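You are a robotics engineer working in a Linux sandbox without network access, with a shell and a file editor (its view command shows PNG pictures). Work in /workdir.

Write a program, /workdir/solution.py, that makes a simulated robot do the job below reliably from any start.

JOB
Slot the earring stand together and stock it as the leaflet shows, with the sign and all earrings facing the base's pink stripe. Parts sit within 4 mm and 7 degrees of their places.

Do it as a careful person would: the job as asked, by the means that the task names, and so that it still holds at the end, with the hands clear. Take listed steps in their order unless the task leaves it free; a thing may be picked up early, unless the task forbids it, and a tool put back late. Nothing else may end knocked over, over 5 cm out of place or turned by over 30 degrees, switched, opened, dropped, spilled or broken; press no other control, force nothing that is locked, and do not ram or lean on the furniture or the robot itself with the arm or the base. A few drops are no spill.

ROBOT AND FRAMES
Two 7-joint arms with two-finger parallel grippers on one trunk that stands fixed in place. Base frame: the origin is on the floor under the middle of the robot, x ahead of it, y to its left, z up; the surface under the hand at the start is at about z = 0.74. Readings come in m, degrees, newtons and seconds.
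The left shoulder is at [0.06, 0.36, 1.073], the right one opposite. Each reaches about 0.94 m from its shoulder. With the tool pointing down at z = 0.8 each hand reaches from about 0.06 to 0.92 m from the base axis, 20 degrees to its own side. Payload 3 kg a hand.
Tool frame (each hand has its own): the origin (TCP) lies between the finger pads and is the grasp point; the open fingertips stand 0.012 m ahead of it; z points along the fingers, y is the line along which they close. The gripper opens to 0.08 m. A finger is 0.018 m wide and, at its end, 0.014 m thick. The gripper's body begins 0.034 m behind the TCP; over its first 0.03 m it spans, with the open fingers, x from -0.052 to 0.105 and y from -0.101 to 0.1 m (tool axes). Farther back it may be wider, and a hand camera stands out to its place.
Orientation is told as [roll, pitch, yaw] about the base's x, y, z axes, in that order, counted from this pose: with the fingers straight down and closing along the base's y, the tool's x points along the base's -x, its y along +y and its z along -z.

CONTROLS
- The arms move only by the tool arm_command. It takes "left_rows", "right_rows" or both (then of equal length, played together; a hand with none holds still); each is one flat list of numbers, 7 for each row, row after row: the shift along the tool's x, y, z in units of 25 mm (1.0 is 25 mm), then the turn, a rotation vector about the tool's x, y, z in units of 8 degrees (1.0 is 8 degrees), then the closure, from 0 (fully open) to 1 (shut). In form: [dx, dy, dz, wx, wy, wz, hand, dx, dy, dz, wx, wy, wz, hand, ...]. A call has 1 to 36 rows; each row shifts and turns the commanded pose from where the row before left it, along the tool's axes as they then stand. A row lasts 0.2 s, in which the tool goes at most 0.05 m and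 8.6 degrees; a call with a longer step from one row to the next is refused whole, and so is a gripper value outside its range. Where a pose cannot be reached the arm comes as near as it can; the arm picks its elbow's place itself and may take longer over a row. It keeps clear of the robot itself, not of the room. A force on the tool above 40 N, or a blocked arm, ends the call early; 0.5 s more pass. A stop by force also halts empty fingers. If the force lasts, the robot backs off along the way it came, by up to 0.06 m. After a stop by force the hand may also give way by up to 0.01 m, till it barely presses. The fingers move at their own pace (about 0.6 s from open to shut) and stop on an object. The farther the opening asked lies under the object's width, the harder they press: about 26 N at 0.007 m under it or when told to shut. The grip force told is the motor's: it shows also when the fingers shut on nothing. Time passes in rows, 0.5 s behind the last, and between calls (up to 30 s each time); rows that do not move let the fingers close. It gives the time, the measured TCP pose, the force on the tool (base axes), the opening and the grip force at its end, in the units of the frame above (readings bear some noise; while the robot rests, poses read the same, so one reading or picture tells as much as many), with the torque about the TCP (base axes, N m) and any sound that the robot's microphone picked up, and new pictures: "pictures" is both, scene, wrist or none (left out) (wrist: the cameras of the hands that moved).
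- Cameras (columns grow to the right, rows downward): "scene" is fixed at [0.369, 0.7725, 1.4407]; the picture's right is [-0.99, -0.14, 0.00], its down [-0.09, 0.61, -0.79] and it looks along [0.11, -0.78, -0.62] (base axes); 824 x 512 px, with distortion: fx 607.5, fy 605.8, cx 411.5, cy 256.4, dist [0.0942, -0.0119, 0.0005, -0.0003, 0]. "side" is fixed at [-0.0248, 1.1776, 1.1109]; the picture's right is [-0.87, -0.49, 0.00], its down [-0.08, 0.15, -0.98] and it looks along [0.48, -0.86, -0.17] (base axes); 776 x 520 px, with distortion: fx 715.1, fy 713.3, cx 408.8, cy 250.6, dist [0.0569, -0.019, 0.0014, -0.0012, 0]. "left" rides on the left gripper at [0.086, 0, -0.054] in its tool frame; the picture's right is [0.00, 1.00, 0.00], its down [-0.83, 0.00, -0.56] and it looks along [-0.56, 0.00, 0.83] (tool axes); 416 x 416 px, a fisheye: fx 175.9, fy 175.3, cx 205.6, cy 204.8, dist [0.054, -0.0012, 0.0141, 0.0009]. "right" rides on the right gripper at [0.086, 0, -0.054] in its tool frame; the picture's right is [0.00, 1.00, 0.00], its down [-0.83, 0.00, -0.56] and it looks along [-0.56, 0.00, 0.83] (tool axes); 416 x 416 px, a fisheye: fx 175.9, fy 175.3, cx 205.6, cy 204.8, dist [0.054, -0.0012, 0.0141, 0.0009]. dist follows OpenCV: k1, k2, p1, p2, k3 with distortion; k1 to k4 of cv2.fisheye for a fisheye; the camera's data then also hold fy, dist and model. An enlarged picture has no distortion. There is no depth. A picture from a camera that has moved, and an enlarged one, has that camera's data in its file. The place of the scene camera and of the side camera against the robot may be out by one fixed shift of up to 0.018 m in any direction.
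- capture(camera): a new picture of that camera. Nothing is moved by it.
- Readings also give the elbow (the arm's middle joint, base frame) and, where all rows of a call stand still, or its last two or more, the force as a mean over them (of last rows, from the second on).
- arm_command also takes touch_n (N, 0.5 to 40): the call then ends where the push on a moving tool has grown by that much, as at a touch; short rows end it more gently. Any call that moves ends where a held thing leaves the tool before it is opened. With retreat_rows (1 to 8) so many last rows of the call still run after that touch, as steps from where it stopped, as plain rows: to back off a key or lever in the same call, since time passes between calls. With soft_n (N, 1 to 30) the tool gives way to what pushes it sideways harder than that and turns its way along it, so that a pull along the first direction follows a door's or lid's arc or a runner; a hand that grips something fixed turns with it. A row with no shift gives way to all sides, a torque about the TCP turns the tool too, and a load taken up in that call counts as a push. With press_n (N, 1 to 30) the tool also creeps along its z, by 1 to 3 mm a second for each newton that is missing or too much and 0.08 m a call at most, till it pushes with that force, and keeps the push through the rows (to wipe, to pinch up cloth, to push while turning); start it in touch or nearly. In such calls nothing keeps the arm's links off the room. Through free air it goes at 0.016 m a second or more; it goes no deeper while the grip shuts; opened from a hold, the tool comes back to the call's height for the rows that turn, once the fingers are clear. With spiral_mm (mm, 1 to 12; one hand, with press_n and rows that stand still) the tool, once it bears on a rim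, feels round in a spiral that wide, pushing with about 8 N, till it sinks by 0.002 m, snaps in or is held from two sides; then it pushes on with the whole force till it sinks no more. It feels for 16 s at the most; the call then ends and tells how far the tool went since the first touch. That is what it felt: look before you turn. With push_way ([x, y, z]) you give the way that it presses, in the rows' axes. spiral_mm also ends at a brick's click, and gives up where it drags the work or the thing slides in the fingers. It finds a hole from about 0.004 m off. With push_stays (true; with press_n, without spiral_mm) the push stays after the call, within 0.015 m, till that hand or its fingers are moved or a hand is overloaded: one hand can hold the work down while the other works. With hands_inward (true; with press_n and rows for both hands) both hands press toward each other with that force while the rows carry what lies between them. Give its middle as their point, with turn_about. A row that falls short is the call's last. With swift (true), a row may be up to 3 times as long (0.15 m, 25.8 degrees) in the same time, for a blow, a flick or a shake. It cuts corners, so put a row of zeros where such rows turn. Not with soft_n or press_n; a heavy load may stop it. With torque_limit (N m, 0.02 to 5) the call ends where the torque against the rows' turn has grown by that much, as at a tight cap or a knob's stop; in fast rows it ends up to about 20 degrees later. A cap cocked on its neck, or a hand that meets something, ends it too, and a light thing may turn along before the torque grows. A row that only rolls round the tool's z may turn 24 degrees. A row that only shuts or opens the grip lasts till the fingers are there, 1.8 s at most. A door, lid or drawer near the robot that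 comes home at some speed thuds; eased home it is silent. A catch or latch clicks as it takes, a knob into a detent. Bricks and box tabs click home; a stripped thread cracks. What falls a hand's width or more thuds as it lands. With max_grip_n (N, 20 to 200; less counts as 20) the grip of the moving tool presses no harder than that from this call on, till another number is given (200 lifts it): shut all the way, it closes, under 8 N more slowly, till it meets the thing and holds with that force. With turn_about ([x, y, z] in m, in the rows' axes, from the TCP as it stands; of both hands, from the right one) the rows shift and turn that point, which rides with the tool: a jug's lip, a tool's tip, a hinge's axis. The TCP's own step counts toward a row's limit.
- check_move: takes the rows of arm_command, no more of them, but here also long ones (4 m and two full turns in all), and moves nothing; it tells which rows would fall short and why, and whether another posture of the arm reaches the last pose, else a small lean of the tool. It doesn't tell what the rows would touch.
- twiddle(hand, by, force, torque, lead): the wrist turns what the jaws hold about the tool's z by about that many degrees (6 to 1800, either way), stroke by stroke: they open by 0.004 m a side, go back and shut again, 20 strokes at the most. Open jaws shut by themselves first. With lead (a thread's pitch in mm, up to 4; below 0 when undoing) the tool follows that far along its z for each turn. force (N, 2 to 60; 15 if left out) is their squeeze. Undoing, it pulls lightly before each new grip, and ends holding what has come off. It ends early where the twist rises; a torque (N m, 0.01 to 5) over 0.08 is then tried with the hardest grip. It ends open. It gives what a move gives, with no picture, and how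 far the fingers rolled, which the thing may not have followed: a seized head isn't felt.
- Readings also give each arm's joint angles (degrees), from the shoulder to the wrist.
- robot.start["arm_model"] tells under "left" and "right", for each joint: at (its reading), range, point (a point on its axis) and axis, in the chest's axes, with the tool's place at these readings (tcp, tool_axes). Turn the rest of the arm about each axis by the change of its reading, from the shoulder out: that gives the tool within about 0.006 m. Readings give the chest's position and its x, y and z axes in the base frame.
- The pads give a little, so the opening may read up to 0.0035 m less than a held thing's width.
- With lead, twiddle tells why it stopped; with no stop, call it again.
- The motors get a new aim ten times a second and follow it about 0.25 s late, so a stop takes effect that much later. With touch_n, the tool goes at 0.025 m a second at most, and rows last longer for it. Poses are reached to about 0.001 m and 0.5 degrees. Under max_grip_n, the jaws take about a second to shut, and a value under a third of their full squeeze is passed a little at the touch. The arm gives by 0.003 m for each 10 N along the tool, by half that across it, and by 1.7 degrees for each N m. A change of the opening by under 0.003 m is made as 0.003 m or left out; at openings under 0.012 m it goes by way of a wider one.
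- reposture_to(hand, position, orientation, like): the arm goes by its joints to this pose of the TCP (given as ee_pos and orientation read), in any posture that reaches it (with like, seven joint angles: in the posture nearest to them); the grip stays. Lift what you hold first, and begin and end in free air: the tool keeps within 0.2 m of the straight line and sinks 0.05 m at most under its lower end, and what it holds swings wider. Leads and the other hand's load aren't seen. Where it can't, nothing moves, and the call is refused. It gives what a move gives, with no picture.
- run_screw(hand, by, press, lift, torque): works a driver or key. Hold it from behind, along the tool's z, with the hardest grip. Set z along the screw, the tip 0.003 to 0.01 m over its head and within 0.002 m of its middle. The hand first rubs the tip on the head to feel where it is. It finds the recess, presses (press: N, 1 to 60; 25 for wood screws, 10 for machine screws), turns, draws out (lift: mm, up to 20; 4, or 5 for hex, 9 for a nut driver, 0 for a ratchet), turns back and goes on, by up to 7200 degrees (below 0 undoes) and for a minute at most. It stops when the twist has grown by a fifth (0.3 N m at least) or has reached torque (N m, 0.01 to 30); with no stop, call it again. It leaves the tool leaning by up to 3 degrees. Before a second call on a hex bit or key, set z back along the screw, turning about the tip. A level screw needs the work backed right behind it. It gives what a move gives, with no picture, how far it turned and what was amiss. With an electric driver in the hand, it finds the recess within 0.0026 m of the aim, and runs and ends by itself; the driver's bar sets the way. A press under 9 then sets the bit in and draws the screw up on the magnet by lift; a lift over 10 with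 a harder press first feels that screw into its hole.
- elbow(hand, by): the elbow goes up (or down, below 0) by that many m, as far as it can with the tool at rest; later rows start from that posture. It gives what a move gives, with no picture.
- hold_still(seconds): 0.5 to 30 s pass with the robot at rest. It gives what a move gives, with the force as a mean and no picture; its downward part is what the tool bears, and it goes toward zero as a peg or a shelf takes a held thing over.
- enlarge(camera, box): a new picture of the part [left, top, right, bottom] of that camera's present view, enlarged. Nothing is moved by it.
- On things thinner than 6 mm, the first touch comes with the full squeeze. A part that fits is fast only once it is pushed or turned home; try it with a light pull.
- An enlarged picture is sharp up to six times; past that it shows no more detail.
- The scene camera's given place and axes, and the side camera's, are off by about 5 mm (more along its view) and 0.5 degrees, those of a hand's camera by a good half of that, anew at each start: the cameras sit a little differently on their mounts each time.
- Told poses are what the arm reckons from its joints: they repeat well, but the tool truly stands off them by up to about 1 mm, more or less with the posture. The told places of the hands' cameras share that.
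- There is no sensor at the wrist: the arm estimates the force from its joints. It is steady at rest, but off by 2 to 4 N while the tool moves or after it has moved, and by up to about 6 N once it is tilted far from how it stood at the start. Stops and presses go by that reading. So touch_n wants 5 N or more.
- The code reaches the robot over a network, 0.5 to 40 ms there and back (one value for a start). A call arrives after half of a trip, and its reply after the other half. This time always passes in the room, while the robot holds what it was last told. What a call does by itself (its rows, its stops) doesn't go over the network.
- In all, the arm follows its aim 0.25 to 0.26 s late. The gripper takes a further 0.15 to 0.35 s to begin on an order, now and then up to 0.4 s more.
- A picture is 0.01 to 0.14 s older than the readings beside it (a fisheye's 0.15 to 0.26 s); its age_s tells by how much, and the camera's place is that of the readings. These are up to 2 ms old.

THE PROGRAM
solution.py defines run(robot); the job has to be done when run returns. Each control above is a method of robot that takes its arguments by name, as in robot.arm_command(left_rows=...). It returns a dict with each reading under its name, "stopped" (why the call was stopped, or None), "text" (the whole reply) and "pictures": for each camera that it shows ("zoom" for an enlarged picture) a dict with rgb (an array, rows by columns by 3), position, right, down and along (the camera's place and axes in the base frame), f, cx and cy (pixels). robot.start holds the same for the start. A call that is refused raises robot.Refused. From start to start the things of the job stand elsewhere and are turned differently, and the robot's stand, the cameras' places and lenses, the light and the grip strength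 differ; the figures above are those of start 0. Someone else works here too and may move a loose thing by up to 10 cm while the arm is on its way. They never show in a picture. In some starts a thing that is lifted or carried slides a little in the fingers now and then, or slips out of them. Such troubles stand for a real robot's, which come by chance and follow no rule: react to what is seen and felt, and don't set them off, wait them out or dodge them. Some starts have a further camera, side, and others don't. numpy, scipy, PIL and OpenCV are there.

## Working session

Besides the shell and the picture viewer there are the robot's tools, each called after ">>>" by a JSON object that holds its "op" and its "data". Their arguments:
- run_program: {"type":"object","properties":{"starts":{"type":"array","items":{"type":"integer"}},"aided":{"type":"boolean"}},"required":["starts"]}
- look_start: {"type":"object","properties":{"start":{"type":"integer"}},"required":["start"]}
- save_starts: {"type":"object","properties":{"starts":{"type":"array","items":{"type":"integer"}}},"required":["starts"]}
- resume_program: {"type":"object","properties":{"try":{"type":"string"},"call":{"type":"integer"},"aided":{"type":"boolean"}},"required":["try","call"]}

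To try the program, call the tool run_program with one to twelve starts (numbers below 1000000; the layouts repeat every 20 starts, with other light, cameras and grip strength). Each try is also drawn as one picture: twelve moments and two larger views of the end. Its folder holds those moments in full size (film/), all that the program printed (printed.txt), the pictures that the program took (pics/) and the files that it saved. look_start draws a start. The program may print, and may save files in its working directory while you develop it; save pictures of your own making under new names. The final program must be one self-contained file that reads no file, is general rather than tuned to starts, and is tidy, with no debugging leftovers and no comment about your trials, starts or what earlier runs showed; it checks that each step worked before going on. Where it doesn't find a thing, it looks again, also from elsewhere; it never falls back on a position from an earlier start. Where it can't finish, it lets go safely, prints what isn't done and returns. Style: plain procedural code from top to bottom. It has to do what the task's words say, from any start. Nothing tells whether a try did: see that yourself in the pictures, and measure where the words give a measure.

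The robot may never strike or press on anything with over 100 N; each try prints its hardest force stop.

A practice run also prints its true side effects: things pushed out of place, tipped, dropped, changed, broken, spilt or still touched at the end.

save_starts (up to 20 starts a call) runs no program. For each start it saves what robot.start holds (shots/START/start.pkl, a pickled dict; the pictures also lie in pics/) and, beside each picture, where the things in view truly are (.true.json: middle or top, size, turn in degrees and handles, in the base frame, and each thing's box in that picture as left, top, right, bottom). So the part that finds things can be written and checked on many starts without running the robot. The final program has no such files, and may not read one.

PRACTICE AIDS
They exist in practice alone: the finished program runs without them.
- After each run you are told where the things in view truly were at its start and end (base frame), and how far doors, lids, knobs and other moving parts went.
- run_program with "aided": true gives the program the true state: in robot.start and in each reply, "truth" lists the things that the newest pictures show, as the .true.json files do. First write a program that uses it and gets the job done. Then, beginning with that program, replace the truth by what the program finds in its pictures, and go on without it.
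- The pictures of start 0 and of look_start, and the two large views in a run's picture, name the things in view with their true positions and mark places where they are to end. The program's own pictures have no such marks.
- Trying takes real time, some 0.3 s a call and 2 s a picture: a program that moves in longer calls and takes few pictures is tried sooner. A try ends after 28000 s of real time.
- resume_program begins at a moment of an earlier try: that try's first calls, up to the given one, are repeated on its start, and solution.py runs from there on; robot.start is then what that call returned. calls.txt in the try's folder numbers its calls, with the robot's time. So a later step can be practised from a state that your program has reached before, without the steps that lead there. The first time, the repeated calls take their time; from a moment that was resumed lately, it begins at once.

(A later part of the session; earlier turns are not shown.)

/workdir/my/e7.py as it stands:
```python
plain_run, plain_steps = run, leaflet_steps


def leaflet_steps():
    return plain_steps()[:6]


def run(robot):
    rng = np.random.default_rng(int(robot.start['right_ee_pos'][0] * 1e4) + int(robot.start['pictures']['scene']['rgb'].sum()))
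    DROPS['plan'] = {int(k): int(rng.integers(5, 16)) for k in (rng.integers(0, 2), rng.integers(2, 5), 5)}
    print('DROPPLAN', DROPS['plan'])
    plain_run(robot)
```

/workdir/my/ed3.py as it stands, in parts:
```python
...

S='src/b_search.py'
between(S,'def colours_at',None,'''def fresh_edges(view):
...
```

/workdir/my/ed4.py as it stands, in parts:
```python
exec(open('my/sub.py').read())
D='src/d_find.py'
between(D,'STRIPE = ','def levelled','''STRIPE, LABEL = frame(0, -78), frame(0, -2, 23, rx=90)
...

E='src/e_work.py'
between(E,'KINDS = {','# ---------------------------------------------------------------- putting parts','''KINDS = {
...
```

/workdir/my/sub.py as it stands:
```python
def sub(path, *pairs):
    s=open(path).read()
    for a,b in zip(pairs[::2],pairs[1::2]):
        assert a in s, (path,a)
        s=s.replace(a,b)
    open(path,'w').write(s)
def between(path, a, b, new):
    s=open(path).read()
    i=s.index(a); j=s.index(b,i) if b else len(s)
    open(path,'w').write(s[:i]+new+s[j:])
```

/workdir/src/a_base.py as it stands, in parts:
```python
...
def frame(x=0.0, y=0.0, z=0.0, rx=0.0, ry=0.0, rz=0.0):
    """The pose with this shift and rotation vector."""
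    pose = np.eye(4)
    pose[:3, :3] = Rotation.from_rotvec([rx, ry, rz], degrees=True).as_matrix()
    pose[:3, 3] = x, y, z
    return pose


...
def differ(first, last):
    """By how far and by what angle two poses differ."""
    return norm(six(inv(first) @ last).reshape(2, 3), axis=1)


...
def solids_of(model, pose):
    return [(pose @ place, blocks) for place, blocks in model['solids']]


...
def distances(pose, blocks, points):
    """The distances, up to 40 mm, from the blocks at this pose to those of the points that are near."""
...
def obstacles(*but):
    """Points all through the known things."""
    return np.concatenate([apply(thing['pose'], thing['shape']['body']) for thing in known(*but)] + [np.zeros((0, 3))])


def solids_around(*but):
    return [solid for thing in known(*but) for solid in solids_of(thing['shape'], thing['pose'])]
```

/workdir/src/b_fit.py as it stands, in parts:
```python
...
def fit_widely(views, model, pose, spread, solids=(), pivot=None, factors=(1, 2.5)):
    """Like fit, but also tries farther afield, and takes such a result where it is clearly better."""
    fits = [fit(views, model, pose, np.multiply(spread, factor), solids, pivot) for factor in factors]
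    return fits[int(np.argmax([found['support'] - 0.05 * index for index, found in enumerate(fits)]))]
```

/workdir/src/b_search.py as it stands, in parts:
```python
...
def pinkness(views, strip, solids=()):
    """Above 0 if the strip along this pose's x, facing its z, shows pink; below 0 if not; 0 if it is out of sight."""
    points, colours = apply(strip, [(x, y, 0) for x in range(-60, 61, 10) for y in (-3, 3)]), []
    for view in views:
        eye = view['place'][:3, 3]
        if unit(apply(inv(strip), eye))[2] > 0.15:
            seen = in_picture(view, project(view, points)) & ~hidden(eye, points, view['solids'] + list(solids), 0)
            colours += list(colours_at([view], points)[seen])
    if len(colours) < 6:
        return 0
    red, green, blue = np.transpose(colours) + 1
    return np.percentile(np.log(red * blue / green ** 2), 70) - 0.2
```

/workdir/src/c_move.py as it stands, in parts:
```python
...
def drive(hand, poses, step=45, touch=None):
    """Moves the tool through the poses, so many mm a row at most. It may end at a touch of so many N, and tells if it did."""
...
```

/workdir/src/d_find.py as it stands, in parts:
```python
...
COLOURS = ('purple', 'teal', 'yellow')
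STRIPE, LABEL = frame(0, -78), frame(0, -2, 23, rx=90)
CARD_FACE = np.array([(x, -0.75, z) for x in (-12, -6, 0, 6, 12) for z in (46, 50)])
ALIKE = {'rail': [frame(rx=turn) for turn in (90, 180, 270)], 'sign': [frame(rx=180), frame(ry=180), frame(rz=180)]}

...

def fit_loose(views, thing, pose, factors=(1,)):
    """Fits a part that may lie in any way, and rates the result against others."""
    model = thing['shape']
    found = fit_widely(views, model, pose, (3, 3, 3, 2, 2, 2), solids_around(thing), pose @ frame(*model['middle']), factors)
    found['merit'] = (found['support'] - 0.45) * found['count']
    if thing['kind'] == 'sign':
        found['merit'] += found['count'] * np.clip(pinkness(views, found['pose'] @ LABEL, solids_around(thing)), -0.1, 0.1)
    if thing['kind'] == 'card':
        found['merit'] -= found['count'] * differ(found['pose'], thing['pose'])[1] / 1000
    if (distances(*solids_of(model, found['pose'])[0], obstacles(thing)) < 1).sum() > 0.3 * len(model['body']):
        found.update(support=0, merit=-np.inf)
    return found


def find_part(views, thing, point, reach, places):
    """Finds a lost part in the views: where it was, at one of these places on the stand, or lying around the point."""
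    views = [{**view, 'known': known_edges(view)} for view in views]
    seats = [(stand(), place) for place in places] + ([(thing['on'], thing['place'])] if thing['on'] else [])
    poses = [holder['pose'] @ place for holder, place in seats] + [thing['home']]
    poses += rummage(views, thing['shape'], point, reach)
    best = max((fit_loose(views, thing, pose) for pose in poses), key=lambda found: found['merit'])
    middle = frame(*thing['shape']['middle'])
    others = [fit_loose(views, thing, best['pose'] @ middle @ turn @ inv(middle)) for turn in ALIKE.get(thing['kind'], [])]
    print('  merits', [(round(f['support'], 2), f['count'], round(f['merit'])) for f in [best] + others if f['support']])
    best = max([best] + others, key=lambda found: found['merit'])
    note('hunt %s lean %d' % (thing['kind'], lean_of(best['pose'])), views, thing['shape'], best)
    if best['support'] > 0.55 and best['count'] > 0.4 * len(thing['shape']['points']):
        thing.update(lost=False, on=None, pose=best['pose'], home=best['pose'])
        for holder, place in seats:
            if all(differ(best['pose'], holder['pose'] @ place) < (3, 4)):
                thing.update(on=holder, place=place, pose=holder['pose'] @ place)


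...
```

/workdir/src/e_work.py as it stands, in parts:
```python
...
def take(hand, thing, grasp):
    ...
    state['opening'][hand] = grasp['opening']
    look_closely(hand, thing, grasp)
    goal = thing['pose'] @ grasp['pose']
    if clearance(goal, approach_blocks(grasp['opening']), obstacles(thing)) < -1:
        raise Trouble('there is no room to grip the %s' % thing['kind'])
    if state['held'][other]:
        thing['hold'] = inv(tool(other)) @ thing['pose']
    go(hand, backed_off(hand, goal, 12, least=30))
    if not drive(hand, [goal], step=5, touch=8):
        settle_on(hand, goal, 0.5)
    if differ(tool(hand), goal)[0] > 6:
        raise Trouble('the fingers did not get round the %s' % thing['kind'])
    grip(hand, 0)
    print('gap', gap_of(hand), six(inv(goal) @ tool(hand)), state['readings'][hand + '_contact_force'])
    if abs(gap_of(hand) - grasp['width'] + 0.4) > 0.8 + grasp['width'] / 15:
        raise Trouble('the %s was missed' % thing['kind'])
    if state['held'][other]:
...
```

```bash
cd /workdir; python3 - <<'P'
exec(open('/workdir/my/sub.py').read())
D='src/d_find.py'
sub(D,"frame(0, -2, 23, rx=90)","frame(0, -2, 42, rx=90)","'sign': [frame(rx=180), frame(ry=180), frame(rz=180)]}","'sign': [frame(ry=180)]}")
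sub('src/b_search.py',"for y in (-3, 3)]), []","for y in (-2, 2)]), []")
between(D,'def fit_loose(','def find_part','''def fit_loose(views, thing, pose, factors=(1,)):
    """Fits a part that may lie in any way, though not inside another thing."""
    model = thing['shape']
    found = fit_widely(views, model, pose, (3, 3, 3, 2, 2, 2), solids_around(thing), pose @ frame(*model['middle']), factors)
    if (distances(*solids_of(model, found['pose'])[0], obstacles(thing)) < 1).sum() > 0.3 * len(model['body']):
        found['support'] = 0
    return found


def weigh(views, thing, pose):
    """Fits a lost part and rates the result. Of a plate's two faces, the front is the pink one, or else the one that was."""
    found, faces = fit_loose(views, thing, pose), []
    for turn in (0, 180) if thing['kind'] in ('sign', 'card') else (0,):
        pose = found['pose'] @ frame(rz=turn)
        pink = pinkness(views, pose @ LABEL, solids_around()) if thing['kind'] == 'sign' else 0
        faces.append((np.clip(pink, -0.1, 0.15) - differ(pose, thing['pose'])[1] / 6000, pose))
    bonus, pose = max(faces, key=lambda face: face[0])
    return {**found, 'pose': pose, 'merit': (found['support'] - 0.45 + bonus) * found['count']}


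''')
sub(D,"best = max((fit_loose(views, thing, pose) for pose in poses)","best = max((weigh(views, thing, pose) for pose in poses)",
"others = [fit_loose(views, thing, best['pose']","others = [weigh(views, thing, best['pose']")
sub('src/e_work.py',"    if not drive(hand, [goal], step=5, touch=8):","    if not drive(hand, [goal], step=5, touch=8) and grasp['firm']:")
P
export OMP_NUM_THREADS=1; python3 my/h5.py 021 | grep "sign\|rail"; python3 my/k1.py;  my/build.sh my/dev.py my/drop.py my/e7.py
```

```text
021_start101 #44 rail ok err 1 tilt 0/0 [(0.94, 586, 285), (0.62, 461, 71), (0.94, 442, 201), (0.71, 317, 78)]
021_start101 #65 sign LOST err 361 tilt 14/12 [(0.5, 152, 7), (0.35, 180, -23)]
021_start101 #66 sign LOST err 93 tilt 53/28 [(0.49, 3, 0), (0.24, 70, -17)]
021_start101 #71 sign LOST err 94 tilt 53/27 [(0.56, 3, 0), (0.28, 5, -1)]
021_start101 #76 sign ok err 1 tilt 90/90 [(0.82, 244, 121), (0.64, 255, 45)]
021_start101 #89 sign ok err 0 tilt 0/179 [(0.78, 138, 41), (0.86, 124, 47)]
021_start109 #49 rail ok err 1 tilt 0/0 [(0.92, 545, 253), (0.64, 444, 77), (0.91, 446, 191), (0.6, 396, 55)]
021_start109 #65 sign ok err 1 tilt 90/90 [(0.9, 207, 88), (0.59, 272, 33)]
021_start114 #43 rail ok err 1 tilt 15/15 [(0.84, 338, 132), (0.62, 293, 46), (0.79, 230, 72), (0.54, 325, 25)]
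021_start114 #59 sign ok err 1 tilt 49/49 [(0.85, 264, 144), (0.79, 262, 81)]
[-0.27  0.    0.32  0.    0.49  0.49  0.42] [-0.17  0.29  0.6   0.    0.79  0.66  0.82]
[[0.51 0.53 0.55 0.48 0.56 0.6  0.52 0.49 0.52 0.51 0.47 0.32 0.51 0.46 0.48 0.47]
 [0.   0.   0.   0.   0.   0.   0.   0.   0.   0.   0.   0.   0.   0.   0.   0.  ]]
1563 solution.py
```

>>> {"op": "run_program", "data": {"starts": [100,103,111,116,118,107], "aided": true}}

```text
start 100: the program ran to its end; ended at 525 s after 419 calls; force stops 0; side effects: none; picture: runs/022_start100/film.png
truly, at the start (base frame, m): stand base middle [0.489, -0.088, 0.75], turned -88.0 degrees; stepped side middle [0.489, -0.438, 0.839], turned -89.0 degrees; stepped side middle [0.49, -0.488, 0.839], turned -89.0 degrees; teal display card middle [0.428, -0.277, 0.777], turned -89.0 degrees; purple display card middle [0.429, -0.332, 0.777], turned -89.0 degrees; yellow display card middle [0.43, -0.387, 0.777], turned -89.0 degrees; yellow display card middle [0.478, -0.276, 0.777], turned -89.0 degrees; teal display card middle [0.479, -0.331, 0.777], turned -89.0 degrees; purple display card middle [0.48, -0.386, 0.777], turned -89.0 degrees; purple display card middle [0.528, -0.275, 0.777], turned -89.0 degrees; yellow display card middle [0.529, -0.33, 0.777], turned -89.0 degrees; teal display card middle [0.53, -0.385, 0.777], turned -89.0 degrees; card rail middle [0.368, 0.175, 0.761], turned -82.0 degrees; card rail middle [0.422, 0.183, 0.761], turned -82.0 degrees; card rail middle [0.477, 0.191, 0.761], turned -82.0 degrees; header sign middle [0.531, 0.199, 0.77], turned -82.0 degrees
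truly, at the end (base frame, m): stand base middle [0.489, -0.088, 0.75], turned -88.0 degrees; stepped side middle [0.496, -0.003, 0.841], turned -88.0 degrees; stepped side middle [0.501, -0.173, 0.841], turned -88.0 degrees; teal display card middle [0.428, -0.277, 0.777], turned -89.0 degrees; purple display card middle [0.429, -0.332, 0.777], turned -89.0 degrees; yellow display card middle [0.43, -0.387, 0.777], turned -89.0 degrees; yellow display card middle [0.478, -0.276, 0.777], turned -89.0 degrees; teal display card middle [0.479, -0.331, 0.777], turned -89.0 degrees; purple display card middle [0.48, -0.386, 0.777], turned -89.0 degrees; purple display card middle [0.528, -0.275, 0.777], turned -89.0 degrees; yellow display card middle [0.529, -0.33, 0.777], turned -89.0 degrees; teal display card middle [0.53, -0.385, 0.777], turned -89.0 degrees; card rail middle [0.487, -0.088, 0.822], turned -88.0 degrees; card rail middle [0.53, -0.087, 0.857], turned -88.0 degrees; card rail middle [0.444, -0.09, 0.787], turned -88.0 degrees; header sign middle [0.562, -0.086, 0.931], turned -88.0 degrees
TROUBLE the side slipped out of the fingers
TROUBLE the rail slipped out of the fingers
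TROUBLE the sign slipped out of the fingers

start 103: the program ran to its end; ended at 613 s after 526 calls; force stops 0; side effects: none; picture: runs/022_start103/film.png
truly, at the start (base frame, m): stand base middle [0.391, -0.006, 0.75], turned 178.0 degrees; stepped side middle [0.441, -0.393, 0.839], turned -82.0 degrees; stepped side middle [0.447, -0.443, 0.839], turned -82.0 degrees; teal display card middle [0.361, -0.241, 0.777], turned -82.0 degrees; purple display card middle [0.369, -0.295, 0.777], turned -82.0 degrees; yellow display card middle [0.376, -0.35, 0.777], turned -82.0 degrees; yellow display card middle [0.411, -0.234, 0.777], turned -82.0 degrees; teal display card middle [0.418, -0.288, 0.777], turned -82.0 degrees; purple display card middle [0.426, -0.343, 0.777], turned -82.0 degrees; purple display card middle [0.46, -0.227, 0.777], turned -82.0 degrees; yellow display card middle [0.468, -0.282, 0.777], turned -82.0 degrees; teal display card middle [0.475, -0.336, 0.777], turned -82.0 degrees; card rail middle [0.318, 0.225, 0.761], turned -85.0 degrees; card rail middle [0.373, 0.23, 0.761], turned -85.0 degrees; card rail middle [0.428, 0.235, 0.761], turned -85.0 degrees; header sign middle [0.482, 0.241, 0.77], turned -85.0 degrees
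truly, at the end (base frame, m): stand base middle [0.391, -0.006, 0.75], turned 178.0 degrees; stepped side middle [0.475, -0.018, 0.841], turned 178.0 degrees; stepped side middle [0.305, -0.012, 0.841], turned 178.0 degrees; teal display card middle [0.361, -0.241, 0.777], turned -82.0 degrees; purple display card middle [0.369, -0.295, 0.777], turned -82.0 degrees; yellow display card middle [0.376, -0.35, 0.777], turned -82.0 degrees; yellow display card middle [0.411, -0.234, 0.777], turned -82.0 degrees; teal display card middle [0.418, -0.288, 0.777], turned -82.0 degrees; purple display card middle [0.426, -0.343, 0.777], turned -82.0 degrees; purple display card middle [0.46, -0.227, 0.777], turned -82.0 degrees; yellow display card middle [0.468, -0.282, 0.777], turned -82.0 degrees; teal display card middle [0.475, -0.336, 0.777], turned -82.0 degrees; card rail middle [0.39, -0.046, 0.857], turned 178.0 degrees; card rail middle [0.39, -0.004, 0.822], turned -2.0 degrees; card rail middle [0.393, 0.04, 0.787], turned 178.0 degrees; header sign middle [0.412, 0.089, 0.761], turned -175.0 degrees
TROUBLE the side slipped out of the fingers
TROUBLE the rail is not where it was
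TROUBLE the rail slipped out of the fingers
TROUBLE the sign slipped out of the fingers
TROUBLE the sign cannot be reached
TROUBLE the sign cannot be reached
TROUBLE the sign cannot be reached
TROUBLE the sign cannot be reached
TROUBLE the sign cannot be reached
Stopped, because the sign cannot be reached. Not done: the sign.

start 111: the program ran to its end; ended at 267 s after 252 calls; force stops 0; side effects: none; picture: runs/022_start111/film.png
truly, at the start (base frame, m): stand base middle [0.486, 0.058, 0.75], turned 96.0 degrees; stepped side middle [0.521, -0.286, 0.839], turned -94.0 degrees; stepped side middle [0.517, -0.336, 0.839], turned -94.0 degrees; teal display card middle [0.474, -0.12, 0.777], turned -94.0 degrees; purple display card middle [0.47, -0.175, 0.777], turned -94.0 degrees; yellow display card middle [0.467, -0.23, 0.777], turned -94.0 degrees; yellow display card middle [0.524, -0.124, 0.777], turned -94.0 degrees; teal display card middle [0.52, -0.179, 0.777], turned -94.0 degrees; purple display card middle [0.516, -0.234, 0.777], turned -94.0 degrees; purple display card middle [0.574, -0.127, 0.777], turned -94.0 degrees; yellow display card middle [0.57, -0.182, 0.777], turned -94.0 degrees; teal display card middle [0.566, -0.237, 0.777], turned -94.0 degrees; card rail middle [0.36, 0.376, 0.759], turned 68.0 degrees; card rail middle [0.458, 0.331, 0.761], turned -87.0 degrees; card rail middle [0.501, 0.369, 0.761], turned 89.0 degrees; header sign middle [0.568, 0.336, 0.77], turned -87.0 degrees
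truly, at the end (base frame, m): stand base middle [0.486, 0.058, 0.75], turned 96.0 degrees; stepped side middle [0.554, -0.267, 0.761], turned -22.0 degrees; stepped side middle [0.486, -0.028, 0.842], turned 96.0 degrees; teal display card middle [0.474, -0.121, 0.777], turned -94.0 degrees; purple display card middle [0.47, -0.175, 0.777], turned -94.0 degrees; yellow display card middle [0.467, -0.23, 0.777], turned -94.0 degrees; yellow display card middle [0.524, -0.124, 0.777], turned -94.0 degrees; teal display card middle [0.52, -0.179, 0.777], turned -94.0 degrees; purple display card middle [0.516, -0.234, 0.777], turned -94.0 degrees; purple display card middle [0.574, -0.127, 0.777], turned -94.0 degrees; yellow display card middle [0.57, -0.182, 0.777], turned -94.0 degrees; teal display card middle [0.564, -0.237, 0.777], turned -94.0 degrees; card rail middle [0.36, 0.376, 0.759], turned 68.0 degrees; card rail middle [0.458, 0.331, 0.761], turned -87.0 degrees; card rail middle [0.501, 0.369, 0.761], turned 89.0 degrees; header sign middle [0.568, 0.336, 0.77], turned -87.0 degrees
TROUBLE the side slipped out of the fingers
TROUBLE the side slipped out of the fingers
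TROUBLE the side cannot be reached
TROUBLE the side cannot be reached
TROUBLE the side cannot be reached
TROUBLE the side cannot be reached
Stopped, because the side cannot be reached. Not done: a side, a rail, a rail, a rail, the sign.

start 116: the program ran to its end; ended at 541 s after 425 calls; force stops 0; side effects: none; picture: runs/022_start116/film.png
truly, at the start (base frame, m): stand base middle [0.668, -0.083, 0.75], turned -92.0 degrees; stepped side middle [0.728, -0.437, 0.839], turned -85.0 degrees; stepped side middle [0.733, -0.486, 0.839], turned -85.0 degrees; teal display card middle [0.655, -0.281, 0.777], turned -85.0 degrees; purple display card middle [0.66, -0.336, 0.777], turned -85.0 degrees; yellow display card middle [0.665, -0.39, 0.777], turned -85.0 degrees; yellow display card middle [0.705, -0.276, 0.777], turned -85.0 degrees; teal display card middle [0.71, -0.331, 0.777], turned -85.0 degrees; purple display card middle [0.715, -0.386, 0.777], turned -85.0 degrees; purple display card middle [0.755, -0.271, 0.777], turned -85.0 degrees; yellow display card middle [0.76, -0.326, 0.777], turned -85.0 degrees; teal display card middle [0.765, -0.381, 0.777], turned -85.0 degrees; card rail middle [0.573, 0.295, 0.761], turned -99.0 degrees; card rail middle [0.639, 0.229, 0.761], turned -107.0 degrees; card rail middle [0.691, 0.213, 0.761], turned -107.0 degrees; header sign middle [0.744, 0.198, 0.77], turned -107.0 degrees
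truly, at the end (base frame, m): stand base middle [0.668, -0.083, 0.75], turned -92.0 degrees; stepped side middle [0.68, 0.001, 0.841], turned -92.0 degrees; stepped side middle [0.673, -0.169, 0.841], turned -92.0 degrees; teal display card middle [0.655, -0.281, 0.777], turned -85.0 degrees; purple display card middle [0.66, -0.336, 0.777], turned -85.0 degrees; yellow display card middle [0.665, -0.39, 0.777], turned -85.0 degrees; yellow display card middle [0.705, -0.276, 0.777], turned -85.0 degrees; teal display card middle [0.71, -0.331, 0.777], turned -85.0 degrees; purple display card middle [0.715, -0.386, 0.777], turned -85.0 degrees; purple display card middle [0.755, -0.271, 0.777], turned -85.0 degrees; yellow display card middle [0.76, -0.326, 0.777], turned -85.0 degrees; teal display card middle [0.765, -0.381, 0.777], turned -85.0 degrees; card rail middle [0.621, -0.081, 0.787], turned -92.0 degrees; card rail middle [0.665, -0.083, 0.822], turned -92.0 degrees; card rail middle [0.708, -0.085, 0.857], turned -93.0 degrees; header sign middle [0.739, -0.086, 0.931], turned -93.0 degrees
TROUBLE the side slipped out of the fingers
TROUBLE the rail slipped out of the fingers
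TROUBLE the sign slipped out of the fingers

start 118: the program ran to its end; ended at 693 s after 612 calls; force stops 0; side effects: none; picture: runs/022_start118/film.png
truly, at the start (base frame, m): stand base middle [0.367, -0.098, 0.75], turned -88.0 degrees; stepped side middle [0.45, -0.438, 0.839], turned -78.0 degrees; stepped side middle [0.46, -0.487, 0.839], turned -78.0 degrees; teal display card middle [0.361, -0.291, 0.777], turned -78.0 degrees; purple display card middle [0.372, -0.345, 0.777], turned -78.0 degrees; yellow display card middle [0.383, -0.398, 0.777], turned -78.0 degrees; yellow display card middle [0.41, -0.281, 0.777], turned -78.0 degrees; teal display card middle [0.421, -0.335, 0.777], turned -78.0 degrees; purple display card middle [0.432, -0.388, 0.777], turned -78.0 degrees; purple display card middle [0.459, -0.271, 0.777], turned -78.0 degrees; yellow display card middle [0.47, -0.325, 0.777], turned -78.0 degrees; teal display card middle [0.48, -0.378, 0.777], turned -78.0 degrees; card rail middle [0.354, 0.202, 0.761], turned -97.0 degrees; card rail middle [0.408, 0.196, 0.761], turned -97.0 degrees; card rail middle [0.463, 0.19, 0.761], turned -97.0 degrees; header sign middle [0.517, 0.184, 0.77], turned -97.0 degrees
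truly, at the end (base frame, m): stand base middle [0.367, -0.098, 0.75], turned -88.0 degrees; stepped side middle [0.373, -0.012, 0.842], turned -88.0 degrees; stepped side middle [0.379, -0.183, 0.842], turned -88.0 degrees; teal display card middle [0.361, -0.291, 0.777], turned -78.0 degrees; purple display card middle [0.372, -0.345, 0.777], turned -78.0 degrees; yellow display card middle [0.383, -0.398, 0.777], turned -79.0 degrees; yellow display card middle [0.41, -0.281, 0.777], turned -78.0 degrees; teal display card middle [0.421, -0.335, 0.777], turned -78.0 degrees; purple display card middle [0.43, -0.389, 0.777], turned -78.0 degrees; purple display card middle [0.459, -0.271, 0.777], turned -78.0 degrees; yellow display card middle [0.469, -0.325, 0.777], turned -78.0 degrees; teal display card middle [0.477, -0.375, 0.781], turned -79.0 degrees; card rail middle [0.321, -0.099, 0.788], turned -88.0 degrees; card rail middle [0.365, -0.098, 0.823], turned -88.0 degrees; card rail middle [0.396, -0.077, 0.822], turned -77.0 degrees; header sign middle [0.517, 0.184, 0.77], turned -97.0 degrees
TROUBLE the side slipped out of the fingers
TROUBLE the rail slipped out of the fingers
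TROUBLE a part was not found
TROUBLE a part was not found
TROUBLE a part was not found
TROUBLE a part was not found
TROUBLE a part was not found
Stopped, because a part was not found. Not done: a rail, the sign.

start 107: the program ran to its end; ended at 547 s after 486 calls; force stops 0; side effects: none; picture: runs/022_start107/film.png
truly, at the start (base frame, m): stand base middle [0.415, 0.006, 0.75], turned -92.0 degrees; stepped side middle [0.439, -0.337, 0.839], turned -90.0 degrees; stepped side middle [0.439, -0.387, 0.839], turned -90.0 degrees; teal display card middle [0.381, -0.175, 0.777], turned -90.0 degrees; purple display card middle [0.381, -0.23, 0.777], turned -90.0 degrees; yellow display card middle [0.381, -0.285, 0.777], turned -90.0 degrees; yellow display card middle [0.431, -0.175, 0.777], turned -90.0 degrees; teal display card middle [0.431, -0.23, 0.777], turned -90.0 degrees; purple display card middle [0.431, -0.285, 0.777], turned -90.0 degrees; purple display card middle [0.481, -0.175, 0.777], turned -90.0 degrees; yellow display card middle [0.481, -0.23, 0.777], turned -90.0 degrees; teal display card middle [0.481, -0.285, 0.777], turned -90.0 degrees; card rail middle [0.313, 0.245, 0.757], turned 88.0 degrees; card rail middle [0.406, 0.291, 0.761], turned -85.0 degrees; card rail middle [0.461, 0.296, 0.761], turned -85.0 degrees; header sign middle [0.515, 0.301, 0.77], turned -85.0 degrees
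truly, at the end (base frame, m): stand base middle [0.414, 0.006, 0.75], turned -92.0 degrees; stepped side middle [0.427, 0.091, 0.841], turned -92.0 degrees; stepped side middle [0.42, -0.079, 0.841], turned -92.0 degrees; teal display card middle [0.381, -0.175, 0.777], turned -90.0 degrees; purple display card middle [0.381, -0.23, 0.777], turned -90.0 degrees; yellow display card middle [0.381, -0.285, 0.777], turned -90.0 degrees; yellow display card middle [0.431, -0.175, 0.777], turned -90.0 degrees; teal display card middle [0.431, -0.23, 0.777], turned -90.0 degrees; purple display card middle [0.431, -0.285, 0.777], turned -90.0 degrees; purple display card middle [0.481, -0.175, 0.777], turned -90.0 degrees; yellow display card middle [0.481, -0.23, 0.777], turned -90.0 degrees; teal display card middle [0.481, -0.285, 0.777], turned -90.0 degrees; card rail middle [0.314, 0.244, 0.757], turned 90.0 degrees; card rail middle [0.369, 0.008, 0.787], turned -92.0 degrees; card rail middle [0.413, 0.006, 0.822], turned -93.0 degrees; header sign middle [0.515, 0.301, 0.77], turned -85.0 degrees
TROUBLE the side slipped out of the fingers
TROUBLE the rail slipped out of the fingers
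TROUBLE the hand fell short of its goal
again: the hand fell short of its goal
again: the hand fell short of its goal
TROUBLE the hand fell short of its goal
again: the hand fell short of its goal
again: the hand fell short of its goal
TROUBLE the hand fell short of its goal
again: the hand fell short of its goal
again: the hand fell short of its goal
TROUBLE the hand fell short of its goal
again: the hand fell short of its goal
again: the hand fell short of its goal
TROUBLE the hand fell short of its goal
again: the hand fell short of its goal
again: the hand fell short of its goal
TROUBLE the hand fell short of its goal
Stopped, because the hand fell short of its goal. Not done: a rail, the sign.
The hands could not be put aside, because the hand fell short of its goal.
```

```bash
cd /workdir; ls; ls my src; wc -l src/*; cat my/build.sh; cat my/dev.py; cat my/drop.py; cat my/e7.py
```

```text
my
pics
runs
shots
solution.py
src
start0
my:
a.png
b.png
build.sh
c.png
core.py
dev.py
drop.py
dv.py
e1.py
e2.py
e3.py
e4.py
e5.py
e6.py
e7.py
ed1.py
ed2.py
ed3.py
ed4.py
explib.py
f1.py
f2.py
f3.py
h0.py
h1.py
h2.py
h3.py
h4.py
h5.py
hunt.py
k1.py
m1.py
m2.py
mont.py
o1.py
o2.py
o3.py
o3.txt
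o3c.txt
own.pkl
p1.py
p2.py
p3.py
r1.py
r2.py
r3.py
r4.py
rect.py
s1.py
scenes0.png
scenes18.png
scenes9.png
show.py
src_017
src_019
st.py
sub.py
summ.py
t1.py
t2.py
t3.py
v1.py
v2.py
v3.py
v4.py
v5.py
v6.py
v7.py
v8.py

src:
a_base.py
b_fit.py
b_search.py
c_move.py
d_find.py
e_work.py
  258 src/a_base.py
  148 src/b_fit.py
  140 src/b_search.py
  232 src/c_move.py
  265 src/d_find.py
  407 src/e_work.py
 1450 total
#!/bin/bash
# my/build.sh [dev files...]
cd /workdir
python3 - "$@" <<'P'
import sys,glob
parts=[open(f).read().strip('\n') for f in sorted(glob.glob('src/*.py'))+sys.argv[1:]]
open('solution.py','w').write('\n\n\n'.join(parts)+'\n')
P
python3 -c "import ast;ast.parse(open('/workdir/solution.py').read())" && wc -l solution.py


import pickle
np.set_printoptions(precision=2, suppress=True, linewidth=170)
LOG = []
say = print


def print(*a):
    with open('debug.txt', 'a') as f:
        say(*a, file=f)
    if str(a[0]).startswith(('TROUBLE', 'Stopped', 'NOT', 'again', 'The hands')):
        say(*a)


def track(hand):
    e = state['readings'][hand + '_elbow']
    with open('track.txt', 'a') as f:
        say(state['readings']['time'], hand, six(tool(hand) @ DOWN).round(1), e, state['readings'][hand + '_joint angles'], np.round(posture(hand, tool(hand))), file=f)
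    if abs(e[1]) > 0.42:
        print('WIDE', hand, e, six(tool(hand) @ DOWN))



def note(tag, views, model, found, prior=None, pivot=None):
    pivot = prior if pivot is None else pivot
    change = np.r_[found['pose'][:3, 3], yaw_of(found['pose'])] if prior is None else six(inv(pivot) @ found['pose'] @ inv(prior) @ pivot)
    print(' ', len(LOG), tag, round(found['support'], 2), change)
    LOG.append({'tag': tag, 'views': views, 'model': model, 'pose': found['pose'], 'prior': prior, 'pivot': pivot,
                'support': found['support'], 'truth': state['readings'].get('truth'), 'time': state['readings']['time']})


def save(name='state', log=True):
    if log:
        pickle.dump(LOG, open('log.pkl', 'wb'))
    print('SAVE', name, state['readings']['time'])
    pickle.dump({k: v for k, v in state.items() if k != 'robot'}, open(name + '.pkl', 'wb'))


def from_truth(truth):
    things = []
    for t in truth:
        pose = frame(*np.array(t['centre']) * 1000, rz=t['yaw'])
        n = t['name']
        for name, kind, model, off in (('stand base', 'base', BASE, frame(z=10)), ('stepped side', 'side', SIDE, frame(0, -9, -81.5)),
                                       ('card rail', 'rail', RAIL, frame(z=7.5)), ('header sign', 'sign', SIGN, frame(z=-26)),
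                                       ('display card', 'card', CARD, frame(z=-29))):
            if name in n:
                things.append({**make(kind, model), 'pose': pose @ off, 'colour': n.split()[0] if kind == 'card' else None, 'tilt': t['tilt']})
    return things


def compare(truth):
    for t in from_truth(truth):
        m = min([x for x in state['things'] if x['kind'] == t['kind']], key=lambda x: norm(x['pose'][:3, 3] - t['pose'][:3, 3]))
        d = np.r_[apply(inv(t['pose']), m['pose'][:3, 3]), wrap(yaw_of(m['pose']) - yaw_of(t['pose'])), lean_of(m['pose']), t['tilt']]
        if t['kind'] == 'rail':
            d[3] = (d[3] + 90) % 180 - 90
        print('CMP', t['kind'], d, 'BADCOLOUR' if m['colour'] != t['colour'] else '')


def restore(robot, path):
    state.update(pickle.load(open(path, 'rb')))
    state['robot'] = robot
    state['readings'].update(robot.start)
plain_call = call
DROPS = {'rows': None, 'plan': {}}


def call(control, **arguments):
    for hand in OTHER:
        rows, thing = arguments.get(hand + '_rows'), state.get('held', {}).get(hand)
        if control == 'arm_command' and rows and thing:
            step = len(parts_on(stand()))
            if step in DROPS['plan']:
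                DROPS['rows'] = DROPS['plan'].pop(step)
            if DROPS['rows'] is not None and 'touch_n' not in arguments:
                rows = np.reshape(rows, (-1, 7)).copy()
                if DROPS['rows'] < len(rows):
                    rows = rows[:DROPS['rows'] + 4]
                    rows[DROPS['rows']:, 6] = 0.3
                    plain_call(control, **{hand + '_rows': rows.ravel().tolist()})
                    plain_call(control, **{hand + '_rows': [0, 0, 0, 0, 0, 0, 0.3]})
                    reply = plain_call(control, **{hand + '_rows': [0, 0, 0, 0, 0, 0, 1]})
                    print('INJECT', thing['kind'], step, six(tool(hand) @ DOWN))
                    DROPS['rows'] = None
                    return {**reply, 'stopped': 'the held thing left the tool'}
                DROPS['rows'] -= len(rows)
    return plain_call(control, **arguments)
plain_run, plain_steps = run, leaflet_steps


def leaflet_steps():
    return plain_steps()[:6]


def run(robot):
    rng = np.random.default_rng(int(robot.start['right_ee_pos'][0] * 1e4) + int(robot.start['pictures']['scene']['rgb'].sum()))
    DROPS['plan'] = {int(k): int(rng.integers(5, 16)) for k in (rng.integers(0, 2), rng.integers(2, 5), 5)}
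    print('DROPPLAN', DROPS['plan'])
    plain_run(robot)
```

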